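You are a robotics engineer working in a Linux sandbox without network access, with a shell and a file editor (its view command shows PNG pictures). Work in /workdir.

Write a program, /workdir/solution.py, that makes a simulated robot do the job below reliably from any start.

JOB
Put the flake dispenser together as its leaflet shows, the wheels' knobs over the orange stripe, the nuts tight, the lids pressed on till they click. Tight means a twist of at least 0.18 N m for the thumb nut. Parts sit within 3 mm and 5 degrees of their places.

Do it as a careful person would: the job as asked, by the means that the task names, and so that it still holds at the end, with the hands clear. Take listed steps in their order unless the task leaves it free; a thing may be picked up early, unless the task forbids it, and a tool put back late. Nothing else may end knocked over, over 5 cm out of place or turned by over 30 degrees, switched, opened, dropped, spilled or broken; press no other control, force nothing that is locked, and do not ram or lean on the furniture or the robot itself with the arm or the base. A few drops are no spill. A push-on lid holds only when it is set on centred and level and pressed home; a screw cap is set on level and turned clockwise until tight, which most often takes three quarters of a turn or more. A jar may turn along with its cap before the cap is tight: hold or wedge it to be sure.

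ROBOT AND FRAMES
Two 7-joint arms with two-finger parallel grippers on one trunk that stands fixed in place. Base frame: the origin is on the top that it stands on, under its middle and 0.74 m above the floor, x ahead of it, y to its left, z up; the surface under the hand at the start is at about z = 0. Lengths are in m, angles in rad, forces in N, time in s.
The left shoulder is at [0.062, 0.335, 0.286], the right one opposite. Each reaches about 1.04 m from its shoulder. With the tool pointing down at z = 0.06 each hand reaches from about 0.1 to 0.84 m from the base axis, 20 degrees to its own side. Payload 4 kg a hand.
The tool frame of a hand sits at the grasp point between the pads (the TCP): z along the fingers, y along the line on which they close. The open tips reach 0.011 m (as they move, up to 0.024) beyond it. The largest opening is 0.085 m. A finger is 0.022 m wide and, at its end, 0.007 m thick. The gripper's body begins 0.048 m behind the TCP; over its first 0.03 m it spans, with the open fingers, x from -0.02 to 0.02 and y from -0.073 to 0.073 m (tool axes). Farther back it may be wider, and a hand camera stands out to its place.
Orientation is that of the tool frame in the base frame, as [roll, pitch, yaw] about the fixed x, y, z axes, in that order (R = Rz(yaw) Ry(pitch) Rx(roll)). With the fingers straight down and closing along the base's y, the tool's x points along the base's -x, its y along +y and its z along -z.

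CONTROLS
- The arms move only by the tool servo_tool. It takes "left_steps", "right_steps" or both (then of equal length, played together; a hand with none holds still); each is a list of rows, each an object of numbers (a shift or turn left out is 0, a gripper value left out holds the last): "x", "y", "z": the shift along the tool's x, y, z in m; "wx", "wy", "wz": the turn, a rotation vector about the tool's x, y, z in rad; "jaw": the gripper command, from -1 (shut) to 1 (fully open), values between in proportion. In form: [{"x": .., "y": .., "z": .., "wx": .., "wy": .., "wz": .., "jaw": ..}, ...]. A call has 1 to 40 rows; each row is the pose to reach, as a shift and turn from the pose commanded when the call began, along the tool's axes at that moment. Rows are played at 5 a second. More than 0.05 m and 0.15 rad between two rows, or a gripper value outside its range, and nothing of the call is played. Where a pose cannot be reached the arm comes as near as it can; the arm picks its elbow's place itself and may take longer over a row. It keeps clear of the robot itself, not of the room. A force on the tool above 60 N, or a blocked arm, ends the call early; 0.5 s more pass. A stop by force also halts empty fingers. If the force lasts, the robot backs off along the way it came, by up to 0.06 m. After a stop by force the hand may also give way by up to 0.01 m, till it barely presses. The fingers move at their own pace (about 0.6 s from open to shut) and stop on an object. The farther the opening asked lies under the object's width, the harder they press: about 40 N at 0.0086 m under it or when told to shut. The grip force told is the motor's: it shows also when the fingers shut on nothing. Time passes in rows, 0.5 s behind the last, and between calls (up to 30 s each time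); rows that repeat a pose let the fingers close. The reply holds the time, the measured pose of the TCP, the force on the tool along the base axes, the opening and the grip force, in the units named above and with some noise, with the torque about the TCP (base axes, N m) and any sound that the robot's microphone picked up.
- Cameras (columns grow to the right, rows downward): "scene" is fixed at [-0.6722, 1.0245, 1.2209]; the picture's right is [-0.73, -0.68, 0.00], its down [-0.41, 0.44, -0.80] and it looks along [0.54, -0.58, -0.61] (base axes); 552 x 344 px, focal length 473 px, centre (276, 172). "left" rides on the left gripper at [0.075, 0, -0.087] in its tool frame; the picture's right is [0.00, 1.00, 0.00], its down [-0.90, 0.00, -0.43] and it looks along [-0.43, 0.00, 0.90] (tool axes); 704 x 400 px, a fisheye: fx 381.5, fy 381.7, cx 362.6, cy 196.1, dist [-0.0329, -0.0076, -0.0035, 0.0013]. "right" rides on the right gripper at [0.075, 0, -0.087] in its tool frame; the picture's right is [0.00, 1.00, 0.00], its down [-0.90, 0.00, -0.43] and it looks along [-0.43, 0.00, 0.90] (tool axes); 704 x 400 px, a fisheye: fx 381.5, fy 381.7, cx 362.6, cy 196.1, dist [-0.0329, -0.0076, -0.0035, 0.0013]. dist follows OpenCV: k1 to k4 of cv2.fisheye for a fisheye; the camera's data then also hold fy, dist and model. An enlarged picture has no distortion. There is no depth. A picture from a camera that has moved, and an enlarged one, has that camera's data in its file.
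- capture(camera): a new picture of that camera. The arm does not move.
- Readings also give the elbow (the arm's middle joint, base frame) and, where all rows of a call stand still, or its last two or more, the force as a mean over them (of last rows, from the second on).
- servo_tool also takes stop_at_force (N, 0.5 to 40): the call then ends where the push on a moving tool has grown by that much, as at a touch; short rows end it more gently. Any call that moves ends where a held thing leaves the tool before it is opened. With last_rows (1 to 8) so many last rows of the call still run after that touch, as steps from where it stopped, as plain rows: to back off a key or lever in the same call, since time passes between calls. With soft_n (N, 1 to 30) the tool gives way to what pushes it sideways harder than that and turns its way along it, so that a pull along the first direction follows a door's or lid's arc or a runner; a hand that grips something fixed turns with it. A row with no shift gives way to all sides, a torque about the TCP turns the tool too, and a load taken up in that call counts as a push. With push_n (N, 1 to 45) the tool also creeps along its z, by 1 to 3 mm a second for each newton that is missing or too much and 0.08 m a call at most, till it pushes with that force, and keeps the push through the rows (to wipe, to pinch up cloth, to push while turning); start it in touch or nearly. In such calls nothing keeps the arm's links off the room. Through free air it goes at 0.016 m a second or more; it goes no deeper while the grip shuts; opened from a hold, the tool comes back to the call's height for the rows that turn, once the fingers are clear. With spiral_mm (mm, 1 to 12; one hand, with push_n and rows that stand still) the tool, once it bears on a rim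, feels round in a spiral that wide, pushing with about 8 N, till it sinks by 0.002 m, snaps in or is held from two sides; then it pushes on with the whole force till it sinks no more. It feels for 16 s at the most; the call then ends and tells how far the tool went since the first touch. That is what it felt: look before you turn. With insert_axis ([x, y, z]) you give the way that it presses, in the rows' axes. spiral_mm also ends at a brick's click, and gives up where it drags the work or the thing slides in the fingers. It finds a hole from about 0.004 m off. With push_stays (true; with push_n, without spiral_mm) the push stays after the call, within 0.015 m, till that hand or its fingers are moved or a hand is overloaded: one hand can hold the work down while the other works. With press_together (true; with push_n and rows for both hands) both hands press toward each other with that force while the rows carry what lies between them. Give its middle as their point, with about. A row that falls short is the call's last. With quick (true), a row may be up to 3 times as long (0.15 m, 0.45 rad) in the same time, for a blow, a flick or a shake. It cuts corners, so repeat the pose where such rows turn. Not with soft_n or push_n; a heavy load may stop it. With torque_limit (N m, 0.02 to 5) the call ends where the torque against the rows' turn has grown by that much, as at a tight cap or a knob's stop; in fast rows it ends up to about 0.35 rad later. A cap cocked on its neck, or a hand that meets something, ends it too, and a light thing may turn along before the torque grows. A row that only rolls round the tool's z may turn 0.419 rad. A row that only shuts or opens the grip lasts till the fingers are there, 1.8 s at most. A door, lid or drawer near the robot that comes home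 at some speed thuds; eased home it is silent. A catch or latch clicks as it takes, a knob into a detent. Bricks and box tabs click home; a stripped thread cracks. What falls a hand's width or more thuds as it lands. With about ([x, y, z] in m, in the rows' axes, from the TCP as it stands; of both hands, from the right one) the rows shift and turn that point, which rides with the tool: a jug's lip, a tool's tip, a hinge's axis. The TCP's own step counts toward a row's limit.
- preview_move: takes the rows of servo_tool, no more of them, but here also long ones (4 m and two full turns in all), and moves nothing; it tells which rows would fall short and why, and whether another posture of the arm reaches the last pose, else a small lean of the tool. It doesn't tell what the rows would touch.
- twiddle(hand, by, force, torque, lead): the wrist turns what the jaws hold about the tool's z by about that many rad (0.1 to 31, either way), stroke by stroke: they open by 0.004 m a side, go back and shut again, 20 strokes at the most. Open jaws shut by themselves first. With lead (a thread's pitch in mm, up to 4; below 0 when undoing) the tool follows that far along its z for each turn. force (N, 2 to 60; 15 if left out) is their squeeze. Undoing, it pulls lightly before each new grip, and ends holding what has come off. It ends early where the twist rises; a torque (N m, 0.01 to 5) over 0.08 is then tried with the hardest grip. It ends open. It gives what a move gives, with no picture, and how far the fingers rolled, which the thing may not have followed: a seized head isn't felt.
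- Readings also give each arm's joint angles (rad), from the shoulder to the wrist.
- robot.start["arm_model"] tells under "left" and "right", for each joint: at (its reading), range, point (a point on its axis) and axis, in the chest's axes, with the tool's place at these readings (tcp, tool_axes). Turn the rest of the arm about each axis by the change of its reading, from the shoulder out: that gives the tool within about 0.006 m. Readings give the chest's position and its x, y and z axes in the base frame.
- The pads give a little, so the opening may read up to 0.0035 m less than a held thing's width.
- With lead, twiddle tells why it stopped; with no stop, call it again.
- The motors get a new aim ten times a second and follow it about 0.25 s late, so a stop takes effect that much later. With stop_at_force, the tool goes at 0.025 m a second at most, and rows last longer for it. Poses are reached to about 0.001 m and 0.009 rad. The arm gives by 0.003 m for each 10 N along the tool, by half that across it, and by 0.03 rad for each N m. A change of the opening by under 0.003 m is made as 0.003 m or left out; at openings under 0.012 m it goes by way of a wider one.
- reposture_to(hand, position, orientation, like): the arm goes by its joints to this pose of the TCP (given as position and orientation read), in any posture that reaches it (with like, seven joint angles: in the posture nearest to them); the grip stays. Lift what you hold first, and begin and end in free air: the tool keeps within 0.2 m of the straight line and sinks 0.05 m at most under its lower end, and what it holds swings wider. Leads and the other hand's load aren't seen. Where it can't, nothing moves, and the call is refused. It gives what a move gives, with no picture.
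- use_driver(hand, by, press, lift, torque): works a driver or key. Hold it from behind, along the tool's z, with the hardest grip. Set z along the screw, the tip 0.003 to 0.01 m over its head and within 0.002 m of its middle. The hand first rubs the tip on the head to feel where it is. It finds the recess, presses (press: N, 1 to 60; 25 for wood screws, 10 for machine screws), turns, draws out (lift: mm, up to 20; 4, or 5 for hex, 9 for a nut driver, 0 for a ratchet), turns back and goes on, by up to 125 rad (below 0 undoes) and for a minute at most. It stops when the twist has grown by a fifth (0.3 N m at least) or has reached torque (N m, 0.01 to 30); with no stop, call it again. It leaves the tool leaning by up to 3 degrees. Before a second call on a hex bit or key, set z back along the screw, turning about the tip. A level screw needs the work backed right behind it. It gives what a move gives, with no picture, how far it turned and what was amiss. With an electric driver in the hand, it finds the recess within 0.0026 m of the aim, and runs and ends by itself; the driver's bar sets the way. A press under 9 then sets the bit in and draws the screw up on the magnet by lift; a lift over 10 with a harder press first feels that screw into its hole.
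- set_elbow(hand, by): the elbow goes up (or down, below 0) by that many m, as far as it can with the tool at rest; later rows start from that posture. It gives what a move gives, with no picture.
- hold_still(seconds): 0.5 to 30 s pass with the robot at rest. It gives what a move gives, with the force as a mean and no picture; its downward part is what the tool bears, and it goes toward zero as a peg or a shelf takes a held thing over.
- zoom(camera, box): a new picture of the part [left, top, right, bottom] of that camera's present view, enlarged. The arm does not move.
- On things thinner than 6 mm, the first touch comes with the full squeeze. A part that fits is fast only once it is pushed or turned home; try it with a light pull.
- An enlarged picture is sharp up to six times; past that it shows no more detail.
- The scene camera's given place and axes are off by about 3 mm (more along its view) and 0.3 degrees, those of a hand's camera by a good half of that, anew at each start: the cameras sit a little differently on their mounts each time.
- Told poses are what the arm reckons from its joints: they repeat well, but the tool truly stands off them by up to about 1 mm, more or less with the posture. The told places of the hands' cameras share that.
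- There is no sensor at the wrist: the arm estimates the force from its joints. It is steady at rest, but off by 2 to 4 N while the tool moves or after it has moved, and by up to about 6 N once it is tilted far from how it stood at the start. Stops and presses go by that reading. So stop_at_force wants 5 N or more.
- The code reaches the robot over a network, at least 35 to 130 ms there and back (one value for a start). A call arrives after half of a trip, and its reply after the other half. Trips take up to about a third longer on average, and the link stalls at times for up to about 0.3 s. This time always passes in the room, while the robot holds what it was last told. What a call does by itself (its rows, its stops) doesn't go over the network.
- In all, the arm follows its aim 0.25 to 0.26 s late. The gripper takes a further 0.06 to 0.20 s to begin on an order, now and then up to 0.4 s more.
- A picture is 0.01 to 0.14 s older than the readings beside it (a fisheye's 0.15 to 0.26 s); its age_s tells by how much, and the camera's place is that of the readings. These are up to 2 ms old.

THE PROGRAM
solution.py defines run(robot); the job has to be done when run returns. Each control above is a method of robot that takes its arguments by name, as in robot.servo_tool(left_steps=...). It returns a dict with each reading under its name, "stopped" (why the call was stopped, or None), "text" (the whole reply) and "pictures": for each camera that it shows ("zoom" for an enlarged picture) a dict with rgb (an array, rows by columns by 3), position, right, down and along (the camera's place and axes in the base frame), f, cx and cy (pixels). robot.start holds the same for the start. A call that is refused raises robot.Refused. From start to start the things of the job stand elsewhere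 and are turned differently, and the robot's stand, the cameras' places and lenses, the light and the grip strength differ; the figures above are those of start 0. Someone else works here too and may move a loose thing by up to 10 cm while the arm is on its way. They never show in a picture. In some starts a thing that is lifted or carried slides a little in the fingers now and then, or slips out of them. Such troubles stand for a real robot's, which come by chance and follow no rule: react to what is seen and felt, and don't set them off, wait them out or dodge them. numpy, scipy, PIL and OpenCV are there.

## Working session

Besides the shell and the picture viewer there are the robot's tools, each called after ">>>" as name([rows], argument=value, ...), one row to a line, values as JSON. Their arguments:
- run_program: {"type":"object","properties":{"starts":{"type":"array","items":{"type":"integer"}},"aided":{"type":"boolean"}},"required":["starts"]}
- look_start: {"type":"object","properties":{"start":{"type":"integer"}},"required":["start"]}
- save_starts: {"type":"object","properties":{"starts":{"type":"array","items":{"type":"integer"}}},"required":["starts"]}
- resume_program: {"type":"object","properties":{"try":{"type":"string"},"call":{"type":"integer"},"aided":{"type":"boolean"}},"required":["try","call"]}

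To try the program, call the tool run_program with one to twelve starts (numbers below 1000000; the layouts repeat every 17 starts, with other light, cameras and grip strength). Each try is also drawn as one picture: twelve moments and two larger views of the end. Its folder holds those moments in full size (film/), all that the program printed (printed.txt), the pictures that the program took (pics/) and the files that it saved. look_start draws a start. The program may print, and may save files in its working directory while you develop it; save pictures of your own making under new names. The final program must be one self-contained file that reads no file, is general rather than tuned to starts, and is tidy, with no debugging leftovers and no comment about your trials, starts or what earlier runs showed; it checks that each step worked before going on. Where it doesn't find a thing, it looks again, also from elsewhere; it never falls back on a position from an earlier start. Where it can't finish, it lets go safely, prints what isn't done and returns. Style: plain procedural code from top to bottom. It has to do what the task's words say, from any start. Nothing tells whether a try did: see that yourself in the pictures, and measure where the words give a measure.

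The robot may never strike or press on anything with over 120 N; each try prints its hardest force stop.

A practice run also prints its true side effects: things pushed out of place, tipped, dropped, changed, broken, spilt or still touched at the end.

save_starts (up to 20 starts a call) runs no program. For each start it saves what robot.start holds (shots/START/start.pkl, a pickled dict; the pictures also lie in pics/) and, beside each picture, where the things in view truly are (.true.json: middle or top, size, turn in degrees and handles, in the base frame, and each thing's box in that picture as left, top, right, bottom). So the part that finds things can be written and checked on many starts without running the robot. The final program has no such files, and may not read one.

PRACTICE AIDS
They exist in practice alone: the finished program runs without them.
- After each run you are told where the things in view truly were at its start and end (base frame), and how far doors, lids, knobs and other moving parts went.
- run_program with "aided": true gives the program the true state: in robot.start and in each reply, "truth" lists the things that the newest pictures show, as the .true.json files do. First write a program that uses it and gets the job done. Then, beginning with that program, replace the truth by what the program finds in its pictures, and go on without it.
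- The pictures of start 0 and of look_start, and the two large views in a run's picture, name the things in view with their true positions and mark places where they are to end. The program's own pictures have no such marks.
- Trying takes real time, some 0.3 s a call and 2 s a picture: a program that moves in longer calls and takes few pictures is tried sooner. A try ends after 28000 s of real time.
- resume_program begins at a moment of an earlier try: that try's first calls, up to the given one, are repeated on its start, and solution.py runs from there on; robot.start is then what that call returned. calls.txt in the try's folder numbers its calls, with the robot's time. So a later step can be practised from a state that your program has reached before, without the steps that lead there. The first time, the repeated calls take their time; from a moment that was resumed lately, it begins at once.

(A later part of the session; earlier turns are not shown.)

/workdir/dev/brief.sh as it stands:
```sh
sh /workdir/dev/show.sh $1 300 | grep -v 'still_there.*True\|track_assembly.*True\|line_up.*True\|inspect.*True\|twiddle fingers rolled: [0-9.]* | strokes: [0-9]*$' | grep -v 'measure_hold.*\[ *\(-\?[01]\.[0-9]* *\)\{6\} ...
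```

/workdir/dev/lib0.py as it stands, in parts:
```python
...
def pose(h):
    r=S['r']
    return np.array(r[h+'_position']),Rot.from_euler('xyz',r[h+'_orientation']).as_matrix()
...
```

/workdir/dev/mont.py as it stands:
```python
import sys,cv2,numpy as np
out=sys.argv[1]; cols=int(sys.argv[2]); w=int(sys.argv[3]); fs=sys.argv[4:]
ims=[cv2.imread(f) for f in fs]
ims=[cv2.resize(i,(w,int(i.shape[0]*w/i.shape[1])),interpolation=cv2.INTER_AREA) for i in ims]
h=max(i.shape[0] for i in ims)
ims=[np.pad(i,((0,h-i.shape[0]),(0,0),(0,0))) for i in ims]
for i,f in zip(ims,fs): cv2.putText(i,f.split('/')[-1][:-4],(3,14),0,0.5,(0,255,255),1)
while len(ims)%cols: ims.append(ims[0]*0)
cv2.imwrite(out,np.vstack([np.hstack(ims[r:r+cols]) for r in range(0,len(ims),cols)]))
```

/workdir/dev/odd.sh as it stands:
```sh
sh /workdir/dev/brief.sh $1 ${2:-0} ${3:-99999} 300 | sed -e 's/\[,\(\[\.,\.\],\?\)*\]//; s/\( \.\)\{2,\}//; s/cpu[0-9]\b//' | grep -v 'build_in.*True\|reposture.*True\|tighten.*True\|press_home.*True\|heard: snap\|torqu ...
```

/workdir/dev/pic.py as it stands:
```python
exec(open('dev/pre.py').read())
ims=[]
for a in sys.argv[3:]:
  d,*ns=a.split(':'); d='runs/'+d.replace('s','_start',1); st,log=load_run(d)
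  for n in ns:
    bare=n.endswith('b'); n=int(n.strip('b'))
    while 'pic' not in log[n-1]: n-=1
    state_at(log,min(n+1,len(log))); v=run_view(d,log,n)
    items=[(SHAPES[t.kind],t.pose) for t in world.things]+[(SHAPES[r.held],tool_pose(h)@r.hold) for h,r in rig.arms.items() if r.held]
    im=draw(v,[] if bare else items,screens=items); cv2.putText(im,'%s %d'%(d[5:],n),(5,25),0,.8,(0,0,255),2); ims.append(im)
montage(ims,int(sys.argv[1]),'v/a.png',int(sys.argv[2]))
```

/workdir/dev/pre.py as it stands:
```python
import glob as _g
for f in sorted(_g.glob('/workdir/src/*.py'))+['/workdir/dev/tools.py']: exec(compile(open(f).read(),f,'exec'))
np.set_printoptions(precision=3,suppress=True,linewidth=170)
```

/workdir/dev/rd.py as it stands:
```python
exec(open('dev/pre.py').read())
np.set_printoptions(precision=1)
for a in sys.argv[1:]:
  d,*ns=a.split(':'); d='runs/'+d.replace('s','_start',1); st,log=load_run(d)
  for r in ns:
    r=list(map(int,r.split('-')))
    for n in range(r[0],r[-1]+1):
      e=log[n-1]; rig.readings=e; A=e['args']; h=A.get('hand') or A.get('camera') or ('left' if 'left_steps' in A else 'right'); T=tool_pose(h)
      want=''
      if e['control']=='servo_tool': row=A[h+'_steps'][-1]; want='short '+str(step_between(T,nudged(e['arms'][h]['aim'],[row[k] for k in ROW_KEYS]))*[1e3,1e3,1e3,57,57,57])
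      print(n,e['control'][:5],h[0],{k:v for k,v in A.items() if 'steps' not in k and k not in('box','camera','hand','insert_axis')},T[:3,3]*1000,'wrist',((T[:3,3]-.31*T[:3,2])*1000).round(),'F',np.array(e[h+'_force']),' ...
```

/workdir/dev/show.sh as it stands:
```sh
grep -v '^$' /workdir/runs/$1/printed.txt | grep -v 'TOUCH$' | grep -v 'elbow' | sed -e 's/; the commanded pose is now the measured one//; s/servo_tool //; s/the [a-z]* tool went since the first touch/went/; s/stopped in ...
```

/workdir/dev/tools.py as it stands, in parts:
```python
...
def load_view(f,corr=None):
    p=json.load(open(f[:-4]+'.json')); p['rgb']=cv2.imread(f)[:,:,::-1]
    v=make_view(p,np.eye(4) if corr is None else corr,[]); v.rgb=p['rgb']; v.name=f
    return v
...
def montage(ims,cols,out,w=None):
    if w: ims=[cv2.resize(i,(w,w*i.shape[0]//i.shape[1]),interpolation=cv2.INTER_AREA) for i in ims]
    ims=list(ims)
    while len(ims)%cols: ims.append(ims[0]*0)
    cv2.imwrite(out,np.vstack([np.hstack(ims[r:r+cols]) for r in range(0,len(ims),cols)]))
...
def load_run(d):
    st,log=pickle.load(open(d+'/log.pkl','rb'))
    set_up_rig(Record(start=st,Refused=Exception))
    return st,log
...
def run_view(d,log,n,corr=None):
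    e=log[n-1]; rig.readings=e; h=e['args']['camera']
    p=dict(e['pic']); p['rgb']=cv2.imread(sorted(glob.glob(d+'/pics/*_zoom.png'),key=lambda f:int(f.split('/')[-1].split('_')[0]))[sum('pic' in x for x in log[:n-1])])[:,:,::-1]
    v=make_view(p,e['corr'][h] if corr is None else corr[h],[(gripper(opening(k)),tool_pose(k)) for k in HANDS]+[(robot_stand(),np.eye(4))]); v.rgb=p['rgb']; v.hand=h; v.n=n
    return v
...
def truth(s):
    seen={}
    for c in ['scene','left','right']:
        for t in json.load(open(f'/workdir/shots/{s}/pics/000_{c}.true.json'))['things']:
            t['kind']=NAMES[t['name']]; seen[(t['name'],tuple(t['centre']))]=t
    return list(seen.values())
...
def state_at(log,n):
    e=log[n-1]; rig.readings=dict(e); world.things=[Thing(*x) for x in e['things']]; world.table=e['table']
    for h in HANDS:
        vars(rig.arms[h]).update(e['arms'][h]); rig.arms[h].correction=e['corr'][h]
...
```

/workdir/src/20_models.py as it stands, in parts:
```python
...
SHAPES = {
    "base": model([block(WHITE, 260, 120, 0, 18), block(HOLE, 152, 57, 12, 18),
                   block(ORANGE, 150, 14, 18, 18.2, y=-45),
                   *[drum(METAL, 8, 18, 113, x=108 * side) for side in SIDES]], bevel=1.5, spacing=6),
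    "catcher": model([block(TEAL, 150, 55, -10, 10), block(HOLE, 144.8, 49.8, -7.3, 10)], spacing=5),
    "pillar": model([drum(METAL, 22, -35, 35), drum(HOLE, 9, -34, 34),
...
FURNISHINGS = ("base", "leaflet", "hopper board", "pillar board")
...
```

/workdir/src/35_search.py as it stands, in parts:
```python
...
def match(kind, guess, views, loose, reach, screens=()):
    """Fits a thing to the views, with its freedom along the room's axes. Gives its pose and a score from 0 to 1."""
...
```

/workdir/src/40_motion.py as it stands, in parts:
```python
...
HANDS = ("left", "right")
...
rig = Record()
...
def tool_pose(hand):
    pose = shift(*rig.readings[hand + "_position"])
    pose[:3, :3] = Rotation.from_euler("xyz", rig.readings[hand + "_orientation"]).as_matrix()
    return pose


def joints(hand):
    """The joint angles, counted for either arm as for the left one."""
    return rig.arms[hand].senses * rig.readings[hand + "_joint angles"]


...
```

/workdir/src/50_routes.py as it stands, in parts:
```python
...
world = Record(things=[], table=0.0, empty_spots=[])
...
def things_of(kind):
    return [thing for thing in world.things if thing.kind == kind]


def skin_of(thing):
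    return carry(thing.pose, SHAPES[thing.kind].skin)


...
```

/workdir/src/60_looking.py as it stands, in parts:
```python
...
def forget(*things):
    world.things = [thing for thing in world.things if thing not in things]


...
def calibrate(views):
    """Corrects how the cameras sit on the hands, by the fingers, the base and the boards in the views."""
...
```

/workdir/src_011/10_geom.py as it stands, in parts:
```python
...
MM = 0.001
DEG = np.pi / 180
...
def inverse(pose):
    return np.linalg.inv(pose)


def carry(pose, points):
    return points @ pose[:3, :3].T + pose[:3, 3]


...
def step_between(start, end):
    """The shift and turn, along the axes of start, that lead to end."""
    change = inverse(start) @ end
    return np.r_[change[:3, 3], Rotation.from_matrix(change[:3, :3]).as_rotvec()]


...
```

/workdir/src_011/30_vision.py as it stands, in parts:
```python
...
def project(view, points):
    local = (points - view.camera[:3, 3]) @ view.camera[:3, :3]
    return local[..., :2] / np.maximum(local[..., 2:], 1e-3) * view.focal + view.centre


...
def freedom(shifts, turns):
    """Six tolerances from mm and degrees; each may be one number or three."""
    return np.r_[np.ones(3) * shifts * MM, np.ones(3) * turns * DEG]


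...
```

```bash
cd /workdir && sh dev/show.sh 013_start108 150 | awk '($1>=60 && $1<=83) || ($1>=110 && $1<=122)|| ($1>=145 && $1<=157)|| ($1>=219 && $1<=232)' | sed -e 's/\[,\(\[\.,\.\],\?\)*\]//'; python3 dev/pic.py 3 560 013s108:78:81:120:155:226:229
```

```text
 62 176 inspect catcher@[352 314 9] right -> True [-0.5 -0. 0. 0. -0. -0.1] tilt 0 
 70 203 still_there catcher@[352 314 9] right -> True sc 0.87/0.87 
 74 211 pick catcher@[352 314 9] plan(right c8 t0/0 w55/75) -> True w 54.8 
 79 220 measure_hold right . -> None [ 0.1 0.1 0.1 0.1 -0.4 0.1] sc 0.84/0.84 
 79 220 track_assembly -> True [ 0.8 -0.4 0. -0. -0. 0.1] sc 0.92/0.92 
 81 225 measure_hold right . -> None [ 0. 0.3 0.1 0.1 0.1 -0. ] sc 0.84/0.84 
 82 227 line_up right catcher+0 . -> True [ 0.8 -0.4 0. -0. -0. 0.1] 
 83 228 lower right . -> None [ 0.7 0.3 3. 0.3 -0.6 -0.1] 
 110 312 still_there catcher@[333 45 12] left -> True sc 0.88/0.88 
 114 321 pick catcher@[333 45 12] plan(left c15 t0/0 w55/75) -> True w 54.8 
 118 324 measure_hold left . -> None [-0.2 0.1 -0.4 0.3 -0.3 0.1] sc 0.83/0.84 
 118 324 track_assembly -> True [-1.6 -7.1 0. 0. -0. -1.8] sc 0.88/0.88 
 120 330 measure_hold left . -> None [ 0. 0.3 0. 0.1 0.2 -0.1] sc 0.84/0.84 
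 121 331 line_up left catcher+0 . -> True [-1.6 -7.1 0. 0. -0. -1.8] 
 122 333 lower left . -> None [ 0.7 -0.3 2.9 0.1 -0.7 -0.1] 
 145 393 still_there catcher@[332 55 12] left -> True sc 0.86/0.86 
 149 402 pick catcher@[332 55 12] plan(left c13 t0/0 w55/75) -> True w 54.8 
 153 406 measure_hold left . -> None [-0.3 -0.2 -0.5 0.3 -0.2 0.1] sc 0.83/0.84 
 153 406 track_assembly -> True [ 2. 2. 0. -0. 0. 2.4] sc 0.35/0.35 
 155 411 measure_hold left . -> None [-0.3 0.3 -0.1 0.1 0.1 -0.1] sc 0.84/0.84 
 156 412 line_up left catcher+0 . -> True [ 2. 2. 0. -0. 0. 2.4] 
 157 414 lower left . -> None [ 0.7 -0.7 5.6 -0.2 -0.3 0.2] 
 219 574 search -> None [base@[324 54 -8]] 
 219 574 track_assembly -> True [ 0.2 0.1 -0. -0. 0. -0. ] sc 0.89/0.89 
 219 574 find_assembly -> True 
 219 574 line_up left catcher+0 . -> False [-4.4 6.7 1. 0. 0. -4.2] 
 224 585 measure_hold left . -> None [-0.3 -0. 0.1 0.1 -0.1 -0. ] sc 0.84/0.84 
 224 585 track_assembly -> True [-1.9 -0.8 -0. -0. -0. -0.1] sc 0.93/0.93 
 226 591 measure_hold left . -> None [-0.2 -0.5 0.2 0.1 -0.1 -0. ] sc 0.86/0.86 
 227 592 line_up left catcher+0 . -> True [-1.9 -0.8 -0. -0. -0. -0.1] 
 228 594 lower left . -> None [-0.5 -0.3 1.9 -0.4 0.3 -0.4] 
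 229 594 measure_hold left .  -> None [ 0.1 0.2 0.2 -0. 1.2 -0. ] sc 0.83/0.85 
 229 594 sink left catcher+0 . -> True [-1. -0.3 1.7 -0.9 1.4 -0.3] 
 232 598 look_at_seat left catcher . -> catcher@[320 53 14] [-2.2 -0.8 -0. 0. 0. -0.2] sc 0.81/0.81 
 232 598 build_in catcher+0 -> True cpu27
```

View /workdir/v/a.png

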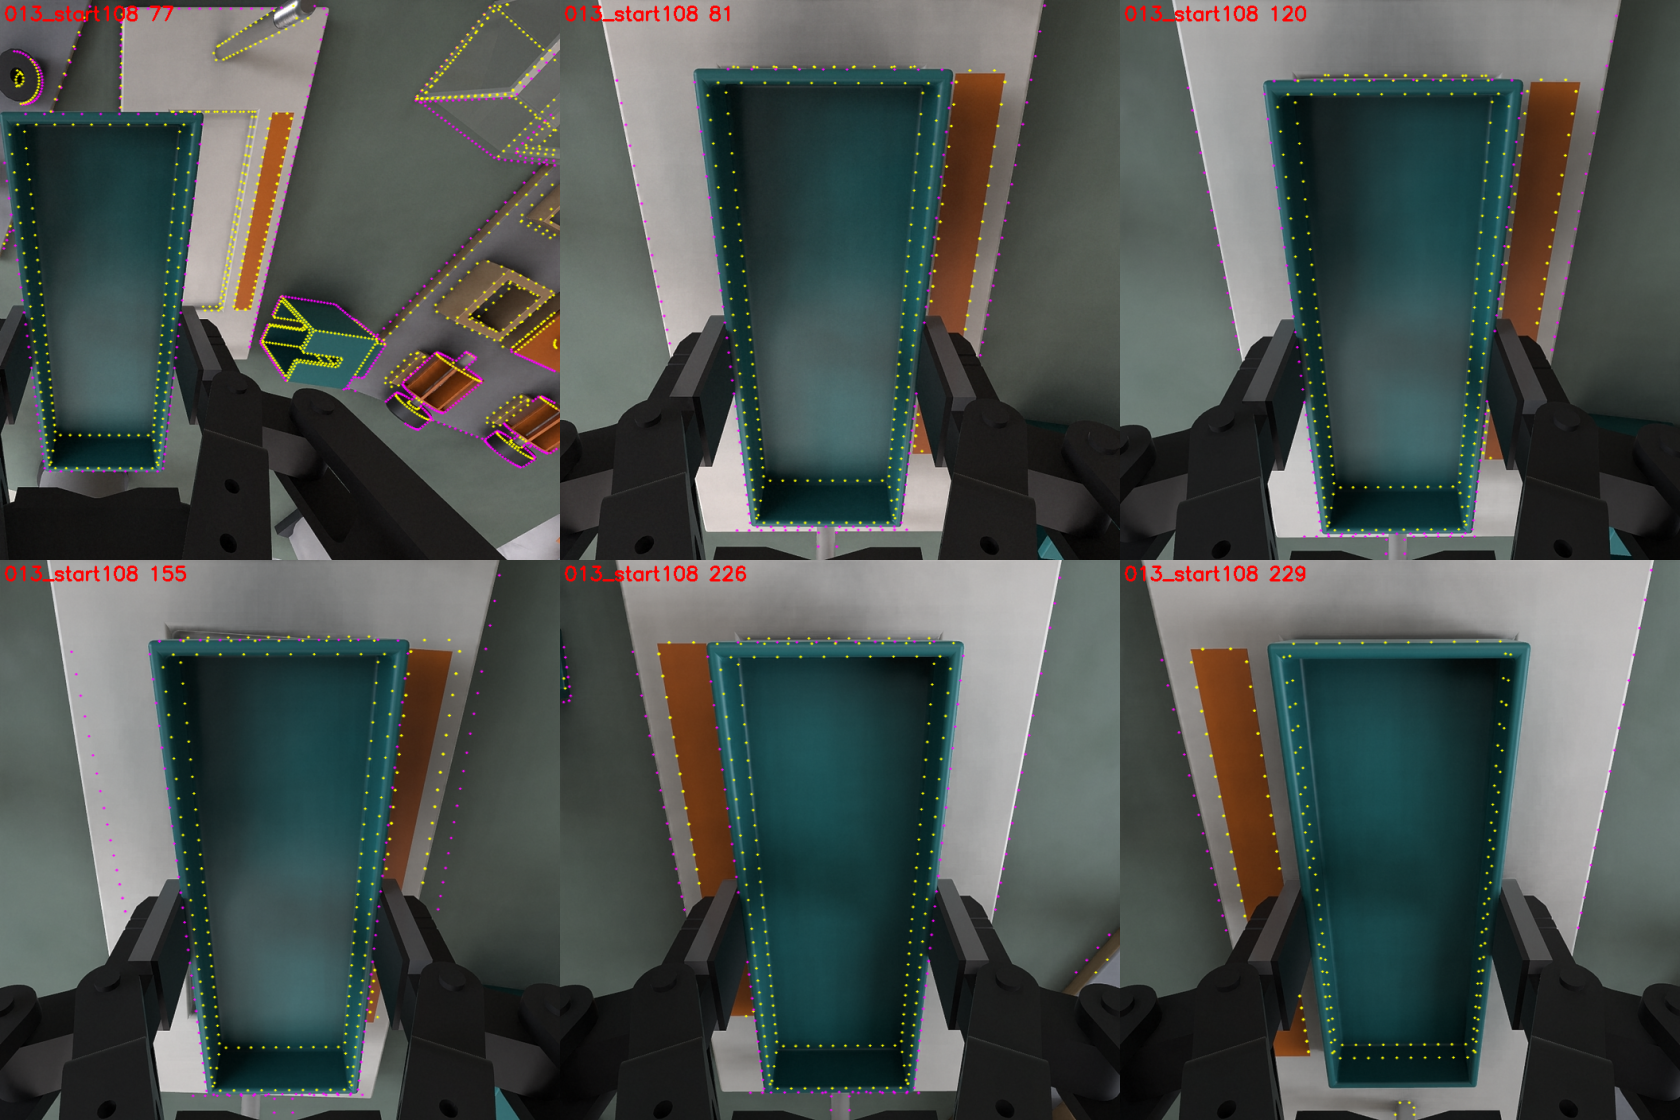

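>>> save_starts(starts=[102,103,104,106,107,108,110,112,113,114,117])

```text
shots/102: start.pkl, pics/000_scene.true.json, pics/000_right.true.json, pics/000_left.true.json
shots/103: start.pkl, pics/000_scene.true.json, pics/000_right.true.json, pics/000_left.true.json
shots/104: start.pkl, pics/000_scene.true.json, pics/000_right.true.json, pics/000_left.true.json
shots/106: start.pkl, pics/000_scene.true.json, pics/000_right.true.json, pics/000_left.true.json
shots/107: start.pkl, pics/000_scene.true.json, pics/000_right.true.json, pics/000_left.true.json
shots/108: start.pkl, pics/000_scene.true.json, pics/000_right.true.json, pics/000_left.true.json
shots/110: start.pkl, pics/000_scene.true.json, pics/000_right.true.json, pics/000_left.true.json
shots/112: start.pkl, pics/000_scene.true.json, pics/000_right.true.json, pics/000_left.true.json
shots/113: start.pkl, pics/000_scene.true.json, pics/000_right.true.json, pics/000_left.true.json
shots/114: start.pkl, pics/000_scene.true.json, pics/000_right.true.json, pics/000_left.true.json
shots/117: start.pkl, pics/000_scene.true.json, pics/000_right.true.json, pics/000_left.true.json
```

```bash
cd /workdir && cat > dev/t3.py <<'EOF'
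exec(open('dev/pre.py').read())
import re
np.set_printoptions(precision=1)
for s in (102,103,104,106,107,108,110,112,113,114,117):
    d='runs/013_start%d'%s; st,log=load_run(d); state_at(log,54)
    T=truth(s); out=[]
    for k in ('base','hopper board','pillar board'):
        t=[x for x in T if x['kind']==k]; m=things_of(k)
        if t and m: t=t[0]; out.append((m[0].pose[:3,3]-(np.array(t['centre'])-[0,0,t['size'][2]/2]))*1000)
    L=open(d+'/printed.txt').read().split('\n'); z=[]
    for i,l in enumerate(L):
        if ' lower ' in l:
            nx=[x for x in L[i+1:i+6] if ' sink ' in x]
            if nx: z.append(nx[0].split()[4][:2]+'%.1f'%float(re.findall(r'\[(.*?)\]',l)[-1].split()[2]))
    print(s,*out,'\n   ',' '.join(z))
EOF
python3 dev/t3.py
```

```text
102 [-0.   0.   0.6] [ 0.1 -0.1 -0.3] 
    ca-1.1 pi-0.7
103 [-0.2  1.1  0. ] [ 0.4  0.4 -0.3] 
    ca-0.7 pi-0.3
104 [0.7 1.  0.1] 
    ca5.3 ca2.2 pi-0.4 pi-0.2 pl7.5 pl7.6 nu8.4 nu-0.3 ch-0.0 ch-0.3 wh0.9 wh0.3 ho9.9 ho0.6 li0.1
106 [ 0.2 -0.1  0.6] 
    ca-0.2 pi-0.2 pi0.5 pl7.7 nu-1.1 nu-0.7 ch-0.7 ch-0.4 wh0.5 wh-0.3 ho1.0 ho1.2 li0.2 li-0.4
107 [-0.1 -0.2  0.6] 
    ca2.6 pi-1.3 pi-1.1 pl6.1 nu-0.8 nu-1.3 ch-0.0 ch-0.8 wh0.3 wh0.9 ho8.7 ho0.6 li1.5 li3.1 li1.7 li-0.6 li0.7
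108 [ 0.3 -0.8 -0.2] [-0.4 -0.9  0.4] 
    ca3.0 ca2.9 ca5.6 ca5.7 ca5.5 ca1.9 pi-1.5 pi-1.2 pl7.0 nu-1.6 nu-0.7 ch-0.9 ch-1.1 wh-0.8 wh0.6 ho0.6 ho0.9 li-0.6 li2.3 li2.8 li2.6 li-0.6
110 [0.4 0.2 1.5] 
    ca0.2 pi-1.1 pi-1.4 pl24.9 nu-1.3 nu-1.1 ch-0.7 ch-0.7 wh-0.2
112 [-0.8  0.2  1.4] 
    ca-0.9 pi-0.6 pi-0.4 pl3.4 nu-0.9 nu-0.9 ch-0.4 ch-0.4 wh-0.0 wh0.1 ho0.6 ho1.1 li-0.5 li2.5 li-0.2
113 [-0.2  0.1  0. ] 
    ca0.6 pi-0.6 pi-0.6 pl25.3 nu-0.8 nu7.8 nu8.9 nu6.0 nu7.8 nu7.7 nu9.2
114 [-0.2 -0.2  0.1] 
    ca-0.6 pi-0.4 pi-0.5 pl-0.2 nu-0.5 nu-1.0 ch-0.6 ch-0.2 wh0.4 wh0.6 ho0.7 ho1.0 li4.1 li11.5 li12.2 li-0.2 li0.0
117 [0.  0.3 0.8] 
    ca-1.3 pi-0.9 pi-2.0 pl-0.8 nu8.6 nu-0.7 ch17.1 ch-0.7 wh0.9 wh-0.7 ho-0.1
```

```bash
cd /workdir && cat > dev/t4.py <<'EOF'
exec(open('dev/pre.py').read())
import collections
S=collections.defaultdict(collections.Counter)
for s in list(range(18))+[102,103,104,106,107,108,110,112,113,114,117]:
    T=truth(s)
    for t in T: S[t['kind']][tuple(sorted(int(round(x*1000)) for x in t['size']))]+=1
    if s>100: print(s,[(t['kind'][:4],[round(x*1000) for x in t['centre']]) for t in T if t['kind'] in FURNISHINGS+('catcher',)])
for k in S: print(k,S[k].most_common(4))
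EOF
python3 dev/t4.py
```

```text
102 [('base', [305, 23, 55]), ('catc', [363, 303, 16]), ('hopp', [351, -340, 12])]
103 [('base', [299, -96, 52]), ('catc', [365, 251, 13]), ('hopp', [318, -416, 9])]
104 [('base', [335, 7, 51]), ('catc', [339, 219, 12]), ('leaf', [622, 19, 126])]
106 [('base', [341, 15, 54]), ('catc', [347, 301, 15]), ('leaf', [630, 106, 130])]
107 [('base', [373, 0, 51]), ('catc', [298, 286, 12]), ('leaf', [592, -19, 126])]
108 [('base', [334, 55, 48]), ('catc', [352, 315, 9]), ('hopp', [391, -290, 5])]
110 [('base', [281, -21, 49]), ('catc', [319, 278, 10]), ('leaf', [586, -98, 125])]
112 [('base', [273, -123, 52]), ('catc', [268, 186, 13]), ('leaf', [529, -239, 128])]
113 [('base', [236, 130, 52]), ('catc', [289, 379, 13]), ('leaf', [564, 164, 127])]
114 [('base', [213, 49, 55]), ('catc', [288, 381, 16]), ('leaf', [548, 65, 130])]
117 [('base', [362, 1, 50]), ('catc', [380, 292, 11]), ('leaf', [647, -28, 125])]
base [((114, 120, 260), 29)]
catcher [((20, 55, 150), 29)]
plate [((8, 56, 250), 29)]
pillar [((22, 22, 70), 58)]
chute [((52, 52, 70), 58)]
wheel [((35, 35, 82), 58)]
hopper [((59, 59, 94), 58)]
nut [((16, 28, 28), 58)]
lid [((28, 60, 60), 58)]
leaflet [((193, 265, 420), 22)]
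hopper board [((28, 260, 260), 7)]
```

```bash
cd /workdir && sh dev/odd.sh 013_start110 | grep -v 'holding.*False' | tail -32; echo; sh dev/odd.sh 013_start117 | grep -v 'holding.*False' | tail -42
```

```text
 763 2569 search [] cpu12
 763 2569 find_near [206 -414 19] cpu13
 763 2569 pick wheel@[206 -414 19] plan(right c14 t30/0 w31/39) -> False w 39.1 cpu13
 788 2644 # left hand OOR: row 5 (row 5: joint 1, 6 at its end (1 is at the shoulder); short by 0.012 m and 0.
 788 2644 move left -> fell short 
 819 2721 # right hand OOR: row 5 (row 5: joint 1, 6 at its end (1 is at the shoulder); short by 0.012 m and 0
 819 2721 move right -> fell short 
 826 2743 search [wheel@[207 -418 18]] cpu15
 826 2743 find_anywhere cpu19
 842 2820 still_there wheel@[205 -414 18] right -> False sc 0.62/0.62 
 850 2841 search [] cpu11
 850 2841 find_near [205 -414 18] cpu12
 850 2841 pick wheel@[205 -414 18] plan(right c18 t15/15 w35/55) -> False w 55.2 cpu12
 901 2973 search [] cpu20
 901 2973 find_anywhere cpu24
 951 3111 # right hand OOR: row 5 (row 5: joint 1, 6 at its end (1 is at the shoulder); short by 0.012 m and 0
 951 3111 move right -> fell short 
 958 3132 search [wheel@[190 -14 59]] cpu20
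 958 3132 find_anywhere cpu23
 975 3205 search [] cpu13
 975 3205 find_near [190 -14 59] cpu13
 975 3205 inspect wheel@[190 -14 59] None -> False [0. 0. 0. -0. 0. -0.] tilt 0 cpu15
 977 3227 # left hand OOR: row 14 (row 14: joint 1, 7 at its end (1 is at the shoulder); short by 0.011 m and 
 977 3227 move left -> fell short 
1029 3346 search [wheel@[230 -12 59]] cpu18
1029 3346 find_anywhere cpu21
1045 3417 search [] cpu13
1045 3417 find_near [230 -12 59] cpu13
1045 3417 inspect wheel@[230 -12 59] None -> False [0. 0. 0. -0. -0. -0.] tilt 18 cpu14
1045 3417 build_in wheel-45 -> False cpu388
Not done: wheel, hopper, hopper, lid, lid
real 3997 s, in calls 2628 s, cpu 657, sim 3444.2

 646 2016 travel right -> False 
 646 2016 pick hopper@[543 -520 22] plan(right c18 t30/60 w59/79) -> False w 68.0 
 647 2021 # the right wrist leant on something, up to 16 N
 655 2043 # the right wrist leant on something, up to 68 N | the arm was blocked
 656 2044 # the right wrist leant on something, up to 53 N | the arm was blocked
 656 2044 travel right -> False 
 656 2044 pick hopper@[544 -521 23] plan(right c22 t30/60 w59/79) -> False w 68.0 
 657 2050 # the right wrist leant on something, up to 13 N
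 665 2073 # the right wrist leant on something, up to 38 N | the arm was blocked (hand on something outside)
 666 2075 # the right wrist leant on something, up to 62 N | the arm was blocked (hand on something outside)
 666 2075 travel right -> False 
 666 2075 pick hopper@[544 -520 23] plan(right c26 t30/60 w59/79) -> False w 68.0 
 675 2103 # the right wrist leant on something, up to 42 N | the arm was blocked (hand on something outside)
 676 2106 # the right wrist leant on something, up to 66 N | the arm was blocked (hand on something outside)
 676 2106 travel right -> False 
 676 2106 pick hopper@[544 -520 23] plan(right c30 t30/60 w59/79) -> False w 68.0 
 685 2133 # the right wrist leant on something, up to 39 N | the arm was blocked (hand on something outside)
 686 2136 # the right wrist leant on something, up to 66 N | the arm was blocked (hand on something outside)
 686 2136 travel right -> False 
 686 2136 pick hopper@[544 -521 24] plan(right c34 t30/60 w59/79) -> False w 68.0 
 695 2163 # the right wrist leant on something, up to 102 N | the arm was blocked (hand on something outside)
 696 2166 # the right wrist leant on something, up to 33 N | the arm was blocked (hand on something outside)
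 696 2166 travel right -> False 
 696 2166 pick hopper@[544 -520 24] plan(right c38 t30/60 w59/79) -> False w 68.0 
 705 2194 # the right wrist leant on something, up to 72 N | the arm was blocked
 706 2196 # the right wrist leant on something, up to 29 N | the arm was blocked
 706 2196 travel right -> False 
 706 2196 pick hopper@[544 -520 24] plan(right c42 t30/60 w59/79) -> False w 68.0 
 715 2223 # the right wrist leant on something, up to 55 N | the arm was blocked (hand on something outside)
 716 2225 # the right wrist leant on something, up to 22 N | the arm was blocked (hand on something outside)
 716 2225 travel right -> False 
 716 2225 pick hopper@[544 -521 23] plan(right c46 t30/60 w59/79) -> False w 68.0 
 717 2227 # the right wrist leant on something, up to 29 N | the arm was blocked
 718 2232 # the right wrist leant on something, up to 41 N
 726 2253 # the right wrist leant on something, up to 73 N | the arm was blocked (hand on something outside)
 727 2254 # the right wrist leant on something, up to 54 N | the arm was blocked (hand on something outside)
 727 2254 travel right -> False 
 727 2254 pick hopper@[544 -521 23] plan(right c50 t30/60 w59/79) -> False w 68.0 
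 727 2254 build_in hopper-45 -> False cpu41
 728 2259 # the right wrist leant on something, up to 22 N
Not done: hopper, lid, lid
real 2827 s, in calls 1964 s, cpu 279, sim 2263.7
```

```bash
cd /workdir && sh dev/odd.sh 013_start117 | grep -v 'holding.*False' | head -n -42 | tail -n +3| grep -v 'pick.*True'; python3 dev/rd.py 013s117:654-656:695 | cut -c1-170;  sh dev/odd.sh 013_start110 380 760| grep -v 'holding.*False\|find_near\|find_any\|search' | head -24; python3 dev/pic.py 2 600 013s110:842:838; cp v/a.png v/b.png; ls runs/013_start117/film
```

```text
 75 207 measure_hold right [-1.2 0.1 -7.9 -0.1 31.5 -0.1] sc 0.13/0.33 
 76 209 line_up right catcher+0 -> False [-0.4 0. -0. 0. 0. 0.1] 
 80 215 measure_hold right [-0.2 -0. 2.9 -0. 18.2 -0. ] sc 0.17/0.42 
 80 215 track_assembly -> False [0. 0. 0. -0. -0. 0.] sc 0.10/0.10 
 88 231 search [] 
 88 231 track_assembly -> False [0. 0. 0. -0. -0. 0.] sc 0.11/0.11 
 88 231 find_assembly -> False 
 88 231 line_up right catcher+0 -> False [0. 0. 0. -0. -0. 0.] 
 93 242 track_assembly -> False [0. 0. 0. -0. -0. 0.] sc 0.06/0.06 
 100 256 search [] 
 100 256 track_assembly -> False [0. 0. 0. -0. -0. 0.] sc 0.10/0.10 
 100 256 find_assembly -> False 
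 100 256 line_up right catcher+0 -> False [0. 0. 0. -0. -0. 0.] 
 105 278 set_aside right 
 119 310 search [catcher@[266 -539 2]] cpu14
 119 310 find_near [221 -539 25] cpu15
 119 310 inspect catcher@[221 -539 25] right -> False [0. 0. 0. 0. 0. 0.] tilt 50 cpu16
 207 548 !! refused reposture_to it found no way there; nothing moved
 207 548 reposture right -> False 
 209 556 # heard: thud, thud | stopped in row 11 (right hand): the held thing left the tool
 209 556 travel right -> False 
 213 567 !! refused reposture_to it found no way there; nothing moved
 213 567 reposture right -> False 
 219 581 !! refused reposture_to it found no way there; nothing moved
 219 581 reposture right -> False 
 225 602 !! refused reposture_to it found no way there; nothing moved
 225 602 reposture right -> False 
 229 614 search [pillar@[321 -159 2]] 
 229 614 find_near [393 -104 192] 
 229 614 line_up right pillar-108 -> False [0. 0. 0. 0. 0. 0.] 
 233 650 !! refused reposture_to it found no way there; nothing moved
 233 650 reposture right -> False 
 236 664 # right hand OOR: row 17 (row 17: joint 6, 7 at its end (1 is at the shoulder); short by 0.005 m and 
 236 664 move right -> fell short 
 240 679 !! refused reposture_to it found no way there; nothing moved
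 240 679 reposture right -> False 
 243 693 # right hand OOR: row 17 (row 17: joint 6, 7 at its end (1 is at the shoulder); short by 0.004 m and 
 243 693 move right -> fell short 
 243 693 travel right -> False 
 247 708 !! refused reposture_to it found no way there; nothing moved
 247 708 reposture right -> False 
 250 720 # right hand OOR: row 7 (row 7: joint 6, 7 at its end (1 is at the shoulder); short by 0.01 m and 0.0
 250 720 move right -> fell short 
 254 732 !! refused reposture_to it found no way there; nothing moved
 254 732 reposture right -> False 
 257 744 # right hand OOR: row 7 (row 7: joint 6, 7 at its end (1 is at the shoulder); short by 0.01 m and 0.0
 257 744 move right -> fell short 
 257 744 travel right -> False 
 261 757 !! refused reposture_to it found no way there; nothing moved
 261 757 reposture right -> False 
 264 769 # right hand OOR: row 7 (row 7: joint 6, 7 at its end (1 is at the shoulder); short by 0.014 m and 0.
 264 769 move right -> fell short 
 268 783 !! refused reposture_to it found no way there; nothing moved
 268 783 reposture right -> False 
 271 795 # right hand OOR: row 7 (row 7: joint 6, 7 at its end (1 is at the shoulder); short by 0.015 m and 0.
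 271 795 move right -> fell short 
 271 795 travel right -> False 
 275 823 !! refused reposture_to it found no way there; nothing moved
 275 823 reposture right -> False 
 286 850 !! refused reposture_to it found no way there; nothing moved
 286 850 reposture right -> False 
 290 863 measure_hold right [-3.6 -0.2 -0.3 0.1 6.4 0.1] sc 0.49/0.75 
 294 869 put_down right . -> True 
 298 882 !! refused reposture_to it found no way there; nothing moved
 298 882 reposture right -> False 
 305 906 !! refused reposture_to it found no way there; nothing moved
 305 906 reposture right -> False 
 333 984 lower right [-0.9 -0.1 -2. 0.1 -0.3 0.2] 
 394 1115 lower right [0. 0.4 8.6 -0.1 0. -0.3] 
 396 1121 # went: [-0.0004, -0.001, -0.0093] | SANK
 482 1635 lower right [0.8 -0.4 17.1 -0.1 -0.1 -0.2] 
 484 1642 # went: [-0.0024, -0.0003, -0.0174] | SANK
 635 1986 # the right wrist leant on something, up to 41 N | the arm was blocked (hand on something outside)
 636 1987 # the right wrist leant on something, up to 49 N | the arm was blocked (hand on something outside)
 636 1987 travel right -> False 
 636 1987 pick hopper@[544 -521 23] plan(right c14 t30/60 w59/79) -> False w 68.0 
 637 1993 # the right wrist leant on something, up to 22 N
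 645 2015 # the right wrist leant on something, up to 50 N | the arm was blocked (hand on something outside)
 646 2016 # the right wrist leant on something, up to 53 N | the arm was blocked (hand on something outside)
654 servo r {} [ 589.8 -541.3  108.6] wrist [ 677. -599.  400.] F [-1.3 -0.9  1.4] w68.0 short [ 0.1  0.2 -0.1  0.2 -0.   0.2] [ 0.2  1.1 -0.5  0.8  0.5  1.7  0.2]
655 servo r {} [ 587.2 -544.4   96.9] wrist [ 683. -620.  382.] F [-1.5  0.3  0. ] w68.0 short [15.8 11.7 36.3  2.4 -7.  -1.1] [ 0.3  1.2 -0.5  0.7  0.5  1.8  0.2]
656 servo r {} [ 585.7 -542.7   98.1] wrist [ 683. -620.  382.] F [-1.6 -0.9  0.8] w68.0 short [18.6 11.8 36.3  2.4 -6.4 -1.1] [ 0.3  1.2 -0.5  0.7  0.5  1.8  0.2]
695 servo r {} [ 573.  -542.2  100.8] wrist [ 672. -618.  385.] F [-1.6 -0.8  0.3] w68.0 short [27.6  2.7 34.   2.6 -6.5 -1. ] [ 0.3  1.1 -0.5  0.8  0.4  1.7  0.2]
 399 1369 still_there wheel@[212 -278 21] left -> False sc 0.77/0.77 
 410 1401 pick wheel@[212 -278 21] plan(left c6 t0/0 w35/55) -> False w 54.8 cpu14
 429 1486 still_there wheel@[210 -281 17] right -> False sc 0.58/0.58 
 441 1520 pick wheel@[210 -281 17] plan(right c10 t30/30 w31/51) -> False w 51.2 cpu14
 462 1606 pick wheel@[211 -278 18] plan(right c30 t33/33 w31/39) -> True w 31.9 
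 469 1628 measure_hold right [3.3 0. -1.8 -0.4 2.4 -0.9] sc 0.55/0.81 
 494 1707 still_there wheel@[205 -415 18] right -> False sc 0.58/0.58 
 501 1728 pick wheel@[205 -415 18] plan(right c14 t30/30 w35/43) -> False w 43.2 cpu14
 518 1816 still_there wheel@[204 -415 19] right -> False sc 0.57/0.57 
 526 1838 pick wheel@[204 -415 19] plan(right c22 t45/45 w35/43) -> False w 43.2 cpu16
 604 2100 pick hopper@[200 -498 46] plan(right c4 t11/0 w59/79) -> True w 59.2 
 607 2106 measure_hold right [2.7 -0.1 0.1 -1. -1.1 -0.1] sc 0.57/0.67 
 611 2114 put_down right . -> True 
 611 2114 make_room wheel@[207 -416 21] wheel-45 
 626 2166 still_there wheel@[205 -414 18] right -> False sc 0.60/0.60 
 634 2188 pick wheel@[205 -414 18] plan(right c15 t15/15 w35/55) -> False w 55.2 cpu13
 755 2544 still_there wheel@[206 -414 19] right -> False sc 0.59/0.59 
00_0s.png
01_49s.png
02_113s.png
03_207s.png
04_297s.png
05_485s.png
06_679s.png
07_1062s.png
08_1310s.png
09_1564s.png
10_1933s.png
11_2264s.png
```

View /workdir/v/b.png

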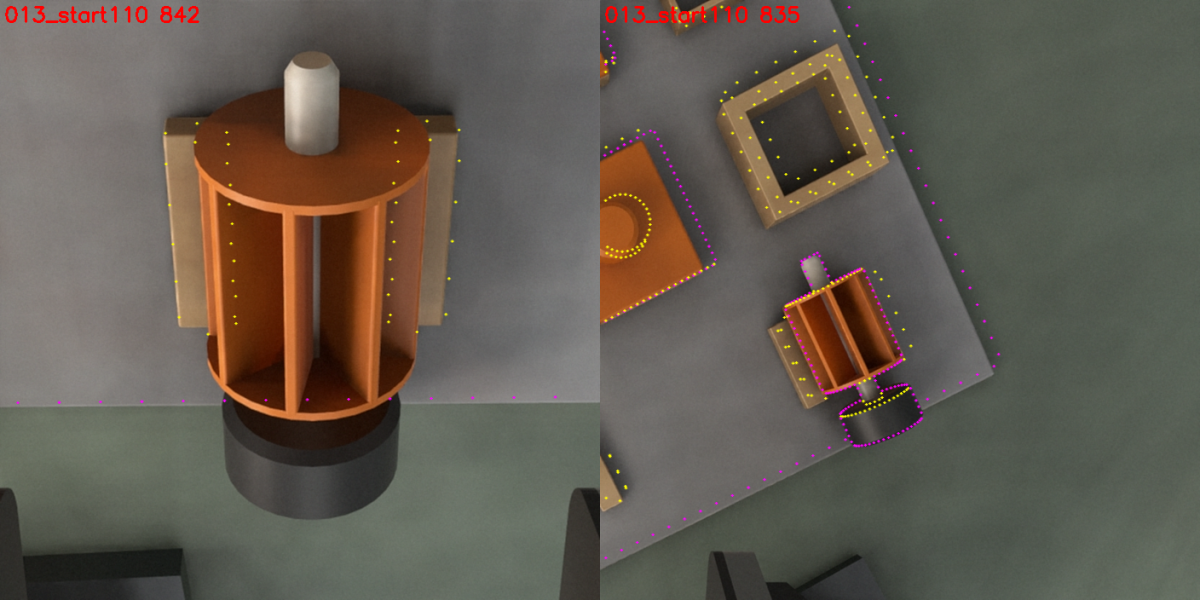

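```bash
cd /workdir && cat > dev/t5.py <<'EOF'
exec(open('dev/pre.py').read())
np.set_printoptions(precision=1)
for s in (102,103,104,106,107,108,110,112,113,114,117):
    d='runs/013_start%d'%s; st,log=load_run(d); state_at(log,54)
    print(s,*[step_between(np.eye(4),rig.arms[h].correction)*[1e3,1e3,1e3,57,57,57] for h in HANDS],end=' ')
    errs=[]
    for t in truth(s):
        if t['kind'] not in FURNISHINGS:
            m=[carry(x.pose,SHAPES[x.kind].middle)-t['centre'] for x in things_of(t['kind'])]
            e=min(m,key=np.linalg.norm)*1000
            if np.linalg.norm(e)>2.5: errs.append((t['kind'],e))
    print(*[a+str(b) for a,b in errs])
s=110; print([(t['centre']) for t in truth(s) if t['kind'] in('wheel','lid')])
d='runs/013_start%d'%s; st,log=load_run(d)
for n in range(826,843):
    if 'pic' in log[n-1]:
        state_at(log,54); v=run_view(d,log,n); b=things_of('hopper board')[0]
        p,sc=match(b.kind,b.pose,[v],freedom([5,5,.01],[.01,.01,2]),8*MM); print(n,v.hand,(p-b.pose)[:3,3]*1000,round(sc,2),joints(v.hand),log[n-1]['pic'].get('age_s'),step_between(v.told@inverse(rig.arms[v.hand].mount),tool_pose(v.hand))*[1e3,1e3,1e3,57,57,57], (np.array(log[n-1][v.hand+'_position'])-log[n-2][v.hand+'_position'])*1000,log[n-1]['t']-log[n-2]['t'])
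EOF
python3 dev/t5.py; python3 dev/mont.py v/a.png 2 700 runs/013_start117/film/11_2264s.png shots/117/pics/000_scene.png runs/013_start117/film/03_207s.png runs/013_start117/film/06_679s.png
```

```text
102 [-0.7  0.3 -1.9 -0.1 -0.  -0. ] [ 0.5 -0.2 -1.3  0.2 -0.1 -0.1] pillar[  71.1 -349.     1.5]
103 [-1.5  0.   0.2  0.   0.1 -0. ] [ 0.3  0.2 -4.6  0.1  0.2  0.1] pillar[ -37.  -245.6   -0.4] nut[-96.  -92.1   0.2]
104 [-0.4  1.5 -0.5  0.2  0.  -0.1] [ 1.1 -2.1 -0.1 -0.1  0.   0.2] 
106 [ 1.1  1.2  1.7  0.  -0.2 -0.2] [ 1.9  1.  -2.4 -0.1 -0.   0.1] 
107 [-0.8  3.3 -2.8  0.1 -0.1 -0.1] [ 0.9  0.3  0.3 -0.   0.  -0.3] 
108 [ 1.1 -0.5 -0.4  0.1 -0.2  0.2] [ 2.9  0.3 -0.9 -0.2 -0.1 -0.1] 
110 [-0.8  1.1 -0.7 -0.  -0.   0.2] [ 1.2  1.5 -3.6 -0.3 -0.   0.4] hopper[-1.   0.1  3. ] chute[ 1.6 -0.3  3. ]
112 [ 1.  -1.4 -1.  -0.2  0.1  0.1] [-1.1 -0.3 -2.  -0.  -0.1  0.2] wheel[0.2 2.  2.4]
113 [-1.4 -2.6 -4.3  0.1 -0.2 -0. ] [-0.7 -0.5  1.4 -0.1  0.1 -0.1] 
114 [-0.7 -0.1 -1.1 -0.1 -0.2 -0.2] [ 1.1  1.4 -2.   0.1 -0.1  0.1] 
117 [-0.9 -1.4  0.4 -0.1  0.1  0. ] [ 0.7  0.1 -2.5  0.   0.2  0. ] 
[[0.214, -0.278, 0.018], [0.206, -0.418, 0.018], [0.297, -0.353, 0.017], [0.386, -0.359, 0.017]]
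826 right [ 1.9  0.2 -0. ] 0.41 [ 0.9  0.5  0.3  1.2  0.2  1.6 -2.2] 0.163 [-0.1  0.1  0.1  0.   0.1 -0. ] [0. 0. 0.] 0.0
829 right [ 0.5  0.9 -0. ] 0.47 [ 1.7 -0.4 -0.1  2.4  0.3  1.1 -1.4] 0.178 [ 0.1  0.2  0.1 -0.  -0.   0. ] [0. 0. 0.] 0.0
832 right [ 0.3  2.8 -0. ] 0.42 [ 1.5 -0.1  0.9  2.1  0.1  1.1 -0.2] 0.189 [-0.1  0.1 -0.3 -0.1 -0.   0. ] [0. 0. 0.] 0.0
835 right [-1.1  6.  -0. ] 0.33 [ 0.8 -0.8  0.5  2.4  0.4  1.2  0. ] 0.165 [ 0.1  0.2 -0.3 -0.  -0.   0. ] [0. 0. 0.] 0.0
842 right [ 1.7  0.6 -0. ] 0.24 [ 0.1  0.3 -0.3  2.3  0.   0.8 -0.3] 0.17 [ 0.   0.3 -0.3 -0.1 -0.  -0. ] [0. 0. 0.] 0.0
```

View /workdir/v/a.png

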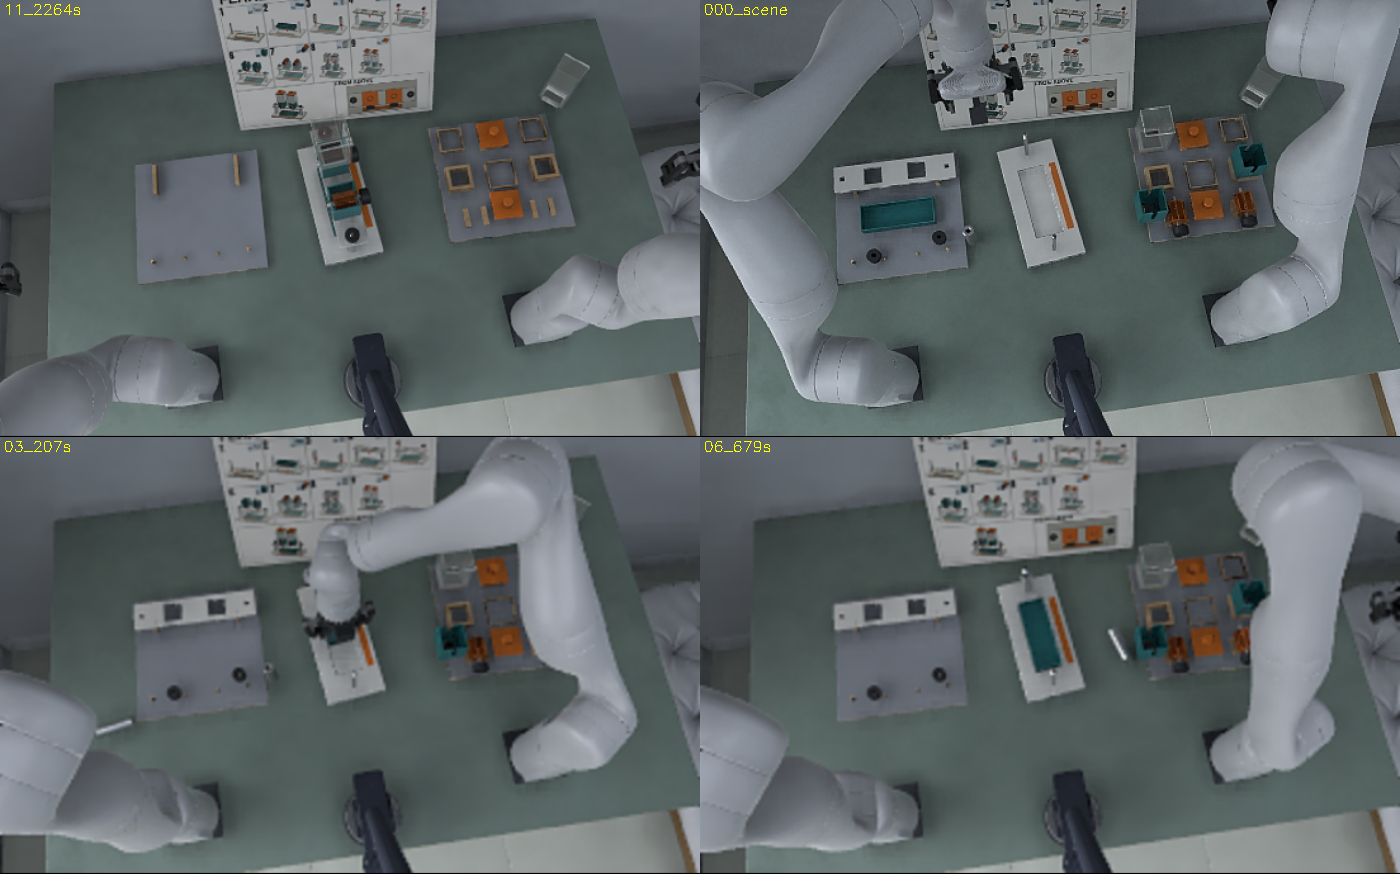

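```bash
cd /workdir && cat > dev/t6.py <<'EOF'
exec(open('dev/pre.py').read())
np.set_printoptions(precision=1)
ims=[]
for s in (104,106,107,110,112,113,114,117):
    T=truth(s); L=[t for t in T if t['kind']=='leaflet'][0]; z=[t for t in T if t['kind']=='base'][0]['centre'][2]-.057
    st,log=load_run('runs/013_start%d'%s); state_at(log,54); lf=things_of('leaflet')[0]
    print(s,L['centre'],L.get('turn'),'mine max x %.0f'%(skin_of(lf)[:,0].max()*1000),'yaw %.1f'%(np.arctan2(-lf.pose[1,2],-lf.pose[0,2])/DEG))
    v=load_view('shots/%d/pics/000_scene.png'%s)
    xs=np.arange(.95,-.25,-.005); ys=np.arange(.9,-.9,-.005)
    P=np.dstack([*np.meshgrid(xs,ys,indexing='ij'),np.full((len(xs),len(ys)),z)])
    im=cv2.remap(np.ascontiguousarray(v.rgb[:,:,::-1]),project(v,P).astype(np.float32),None,cv2.INTER_LINEAR)
    r=int((.95-L['centre'][0]-.096)/.005); im[r,::3]=(0,0,255); cv2.putText(im,str(s),(3,14),0,.5,(0,255,255)); ims.append(im)
montage(ims,4,'v/a.png')
s=110; d='runs/013_start%d'%s; st,log=load_run(d)
ns=[n+1 for n,e in enumerate(log) if 'pic' in e]
for extra in ([],[829,832,835],[n for n in ns if 480<n<530]+[829,832,835]):
    views=[run_view(d,log,n) for n in ns[:18]+extra]; state_at(log,54)
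    if extra: forget(*things_of('base'))
    calibrate(views)
    print(*[step_between(np.eye(4),rig.arms[h].correction)*[1e3,1e3,1e3,57,57,57] for h in HANDS],[t.pose[:3,3]*1000 for t in world.things if 'board' in t.kind])
    b=things_of('hopper board')[0]
    print([((match(b.kind,b.pose,[v],freedom([5,5,.01],[.01,.01,.01]),8*MM)[0]-b.pose)[:2,3]*1000).round(1).tolist() for v in views if v.hand=='right'])
EOF
python3 dev/t6.py
```

```text
104 [0.622, 0.019, 0.126] None mine max x 707 yaw 0.9
106 [0.63, 0.106, 0.13] None mine max x 741 yaw 6.6
107 [0.592, -0.019, 0.126] None mine max x 685 yaw 1.0
110 [0.586, -0.098, 0.125] None mine max x 685 yaw -3.5
112 [0.529, -0.239, 0.128] None mine max x 647 yaw -10.3
113 [0.564, 0.164, 0.127] None mine max x 667 yaw 4.3
114 [0.548, 0.065, 0.13] None mine max x 648 yaw 2.8
117 [0.647, -0.028, 0.125] None mine max x 744 yaw -2.9
[-0.8  1.1 -0.7 -0.  -0.   0.2] [ 1.2  1.5 -3.6 -0.3 -0.   0.4] [array([ 296.3, -353.3,   -5.2]), array([343.5, 259. ,  -7.8])]
[[2.5, -0.1], [1.8, 0.4], [0.2, 0.1], [-0.1, 0.0], [-1.2, -0.2], [-5.2, -0.8], [-1.2, -1.2], [-0.3, -0.3], [3.4, -0.3]]
[-0.8  1.  -0.6 -0.1 -0.   0.1] [ 1.   2.3 -3.9  0.  -0.1  0.2] [array([ 297.7, -351.9,   -4.9]), array([343.6, 259.2,  -7.8])]
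[[-0.1, 0.4], [-0.0, 1.0], [-0.7, 0.9], [-2.2, -0.6], [-2.3, 0.2], [-2.1, -1.4], [-2.0, -1.3], [-2.1, -0.5], [0.6, -0.6], [0.0, 0.2], [0.2, 1.5], [-0.7, 4.2]]
[-0.8  1.1 -0.6 -0.1 -0.   0.1] [ 0.2  3.  -4.1  0.4  0.2 -0.1] [array([ 297.9, -351.1,   -6.6]), array([343.6, 259.1,  -7.9])]
[[-0.1, 2.1], [0.8, 2.6], [1.0, 2.1], [-2.2, -0.0], [-0.8, 0.5], [0.9, -4.4], [-0.3, -1.0], [-1.5, -0.0], [-0.1, 0.2], [-0.4, -0.1], [-0.3, -0.1], [0.1, 1.2], [0.3, -0.2], [-0.0, 0.3], [-0.5, -0.2], [-1.1, 0.7], [-3.2, 0.4], [-0.5, -0.1], [-0.7, 0.3], [0.1, 0.0], [0.8, -0.5], [-0.1, -0.1], [0.1, 1.0], [0.6, -0.6], [0.4, -0.0], [0.3, 1.0]]
```

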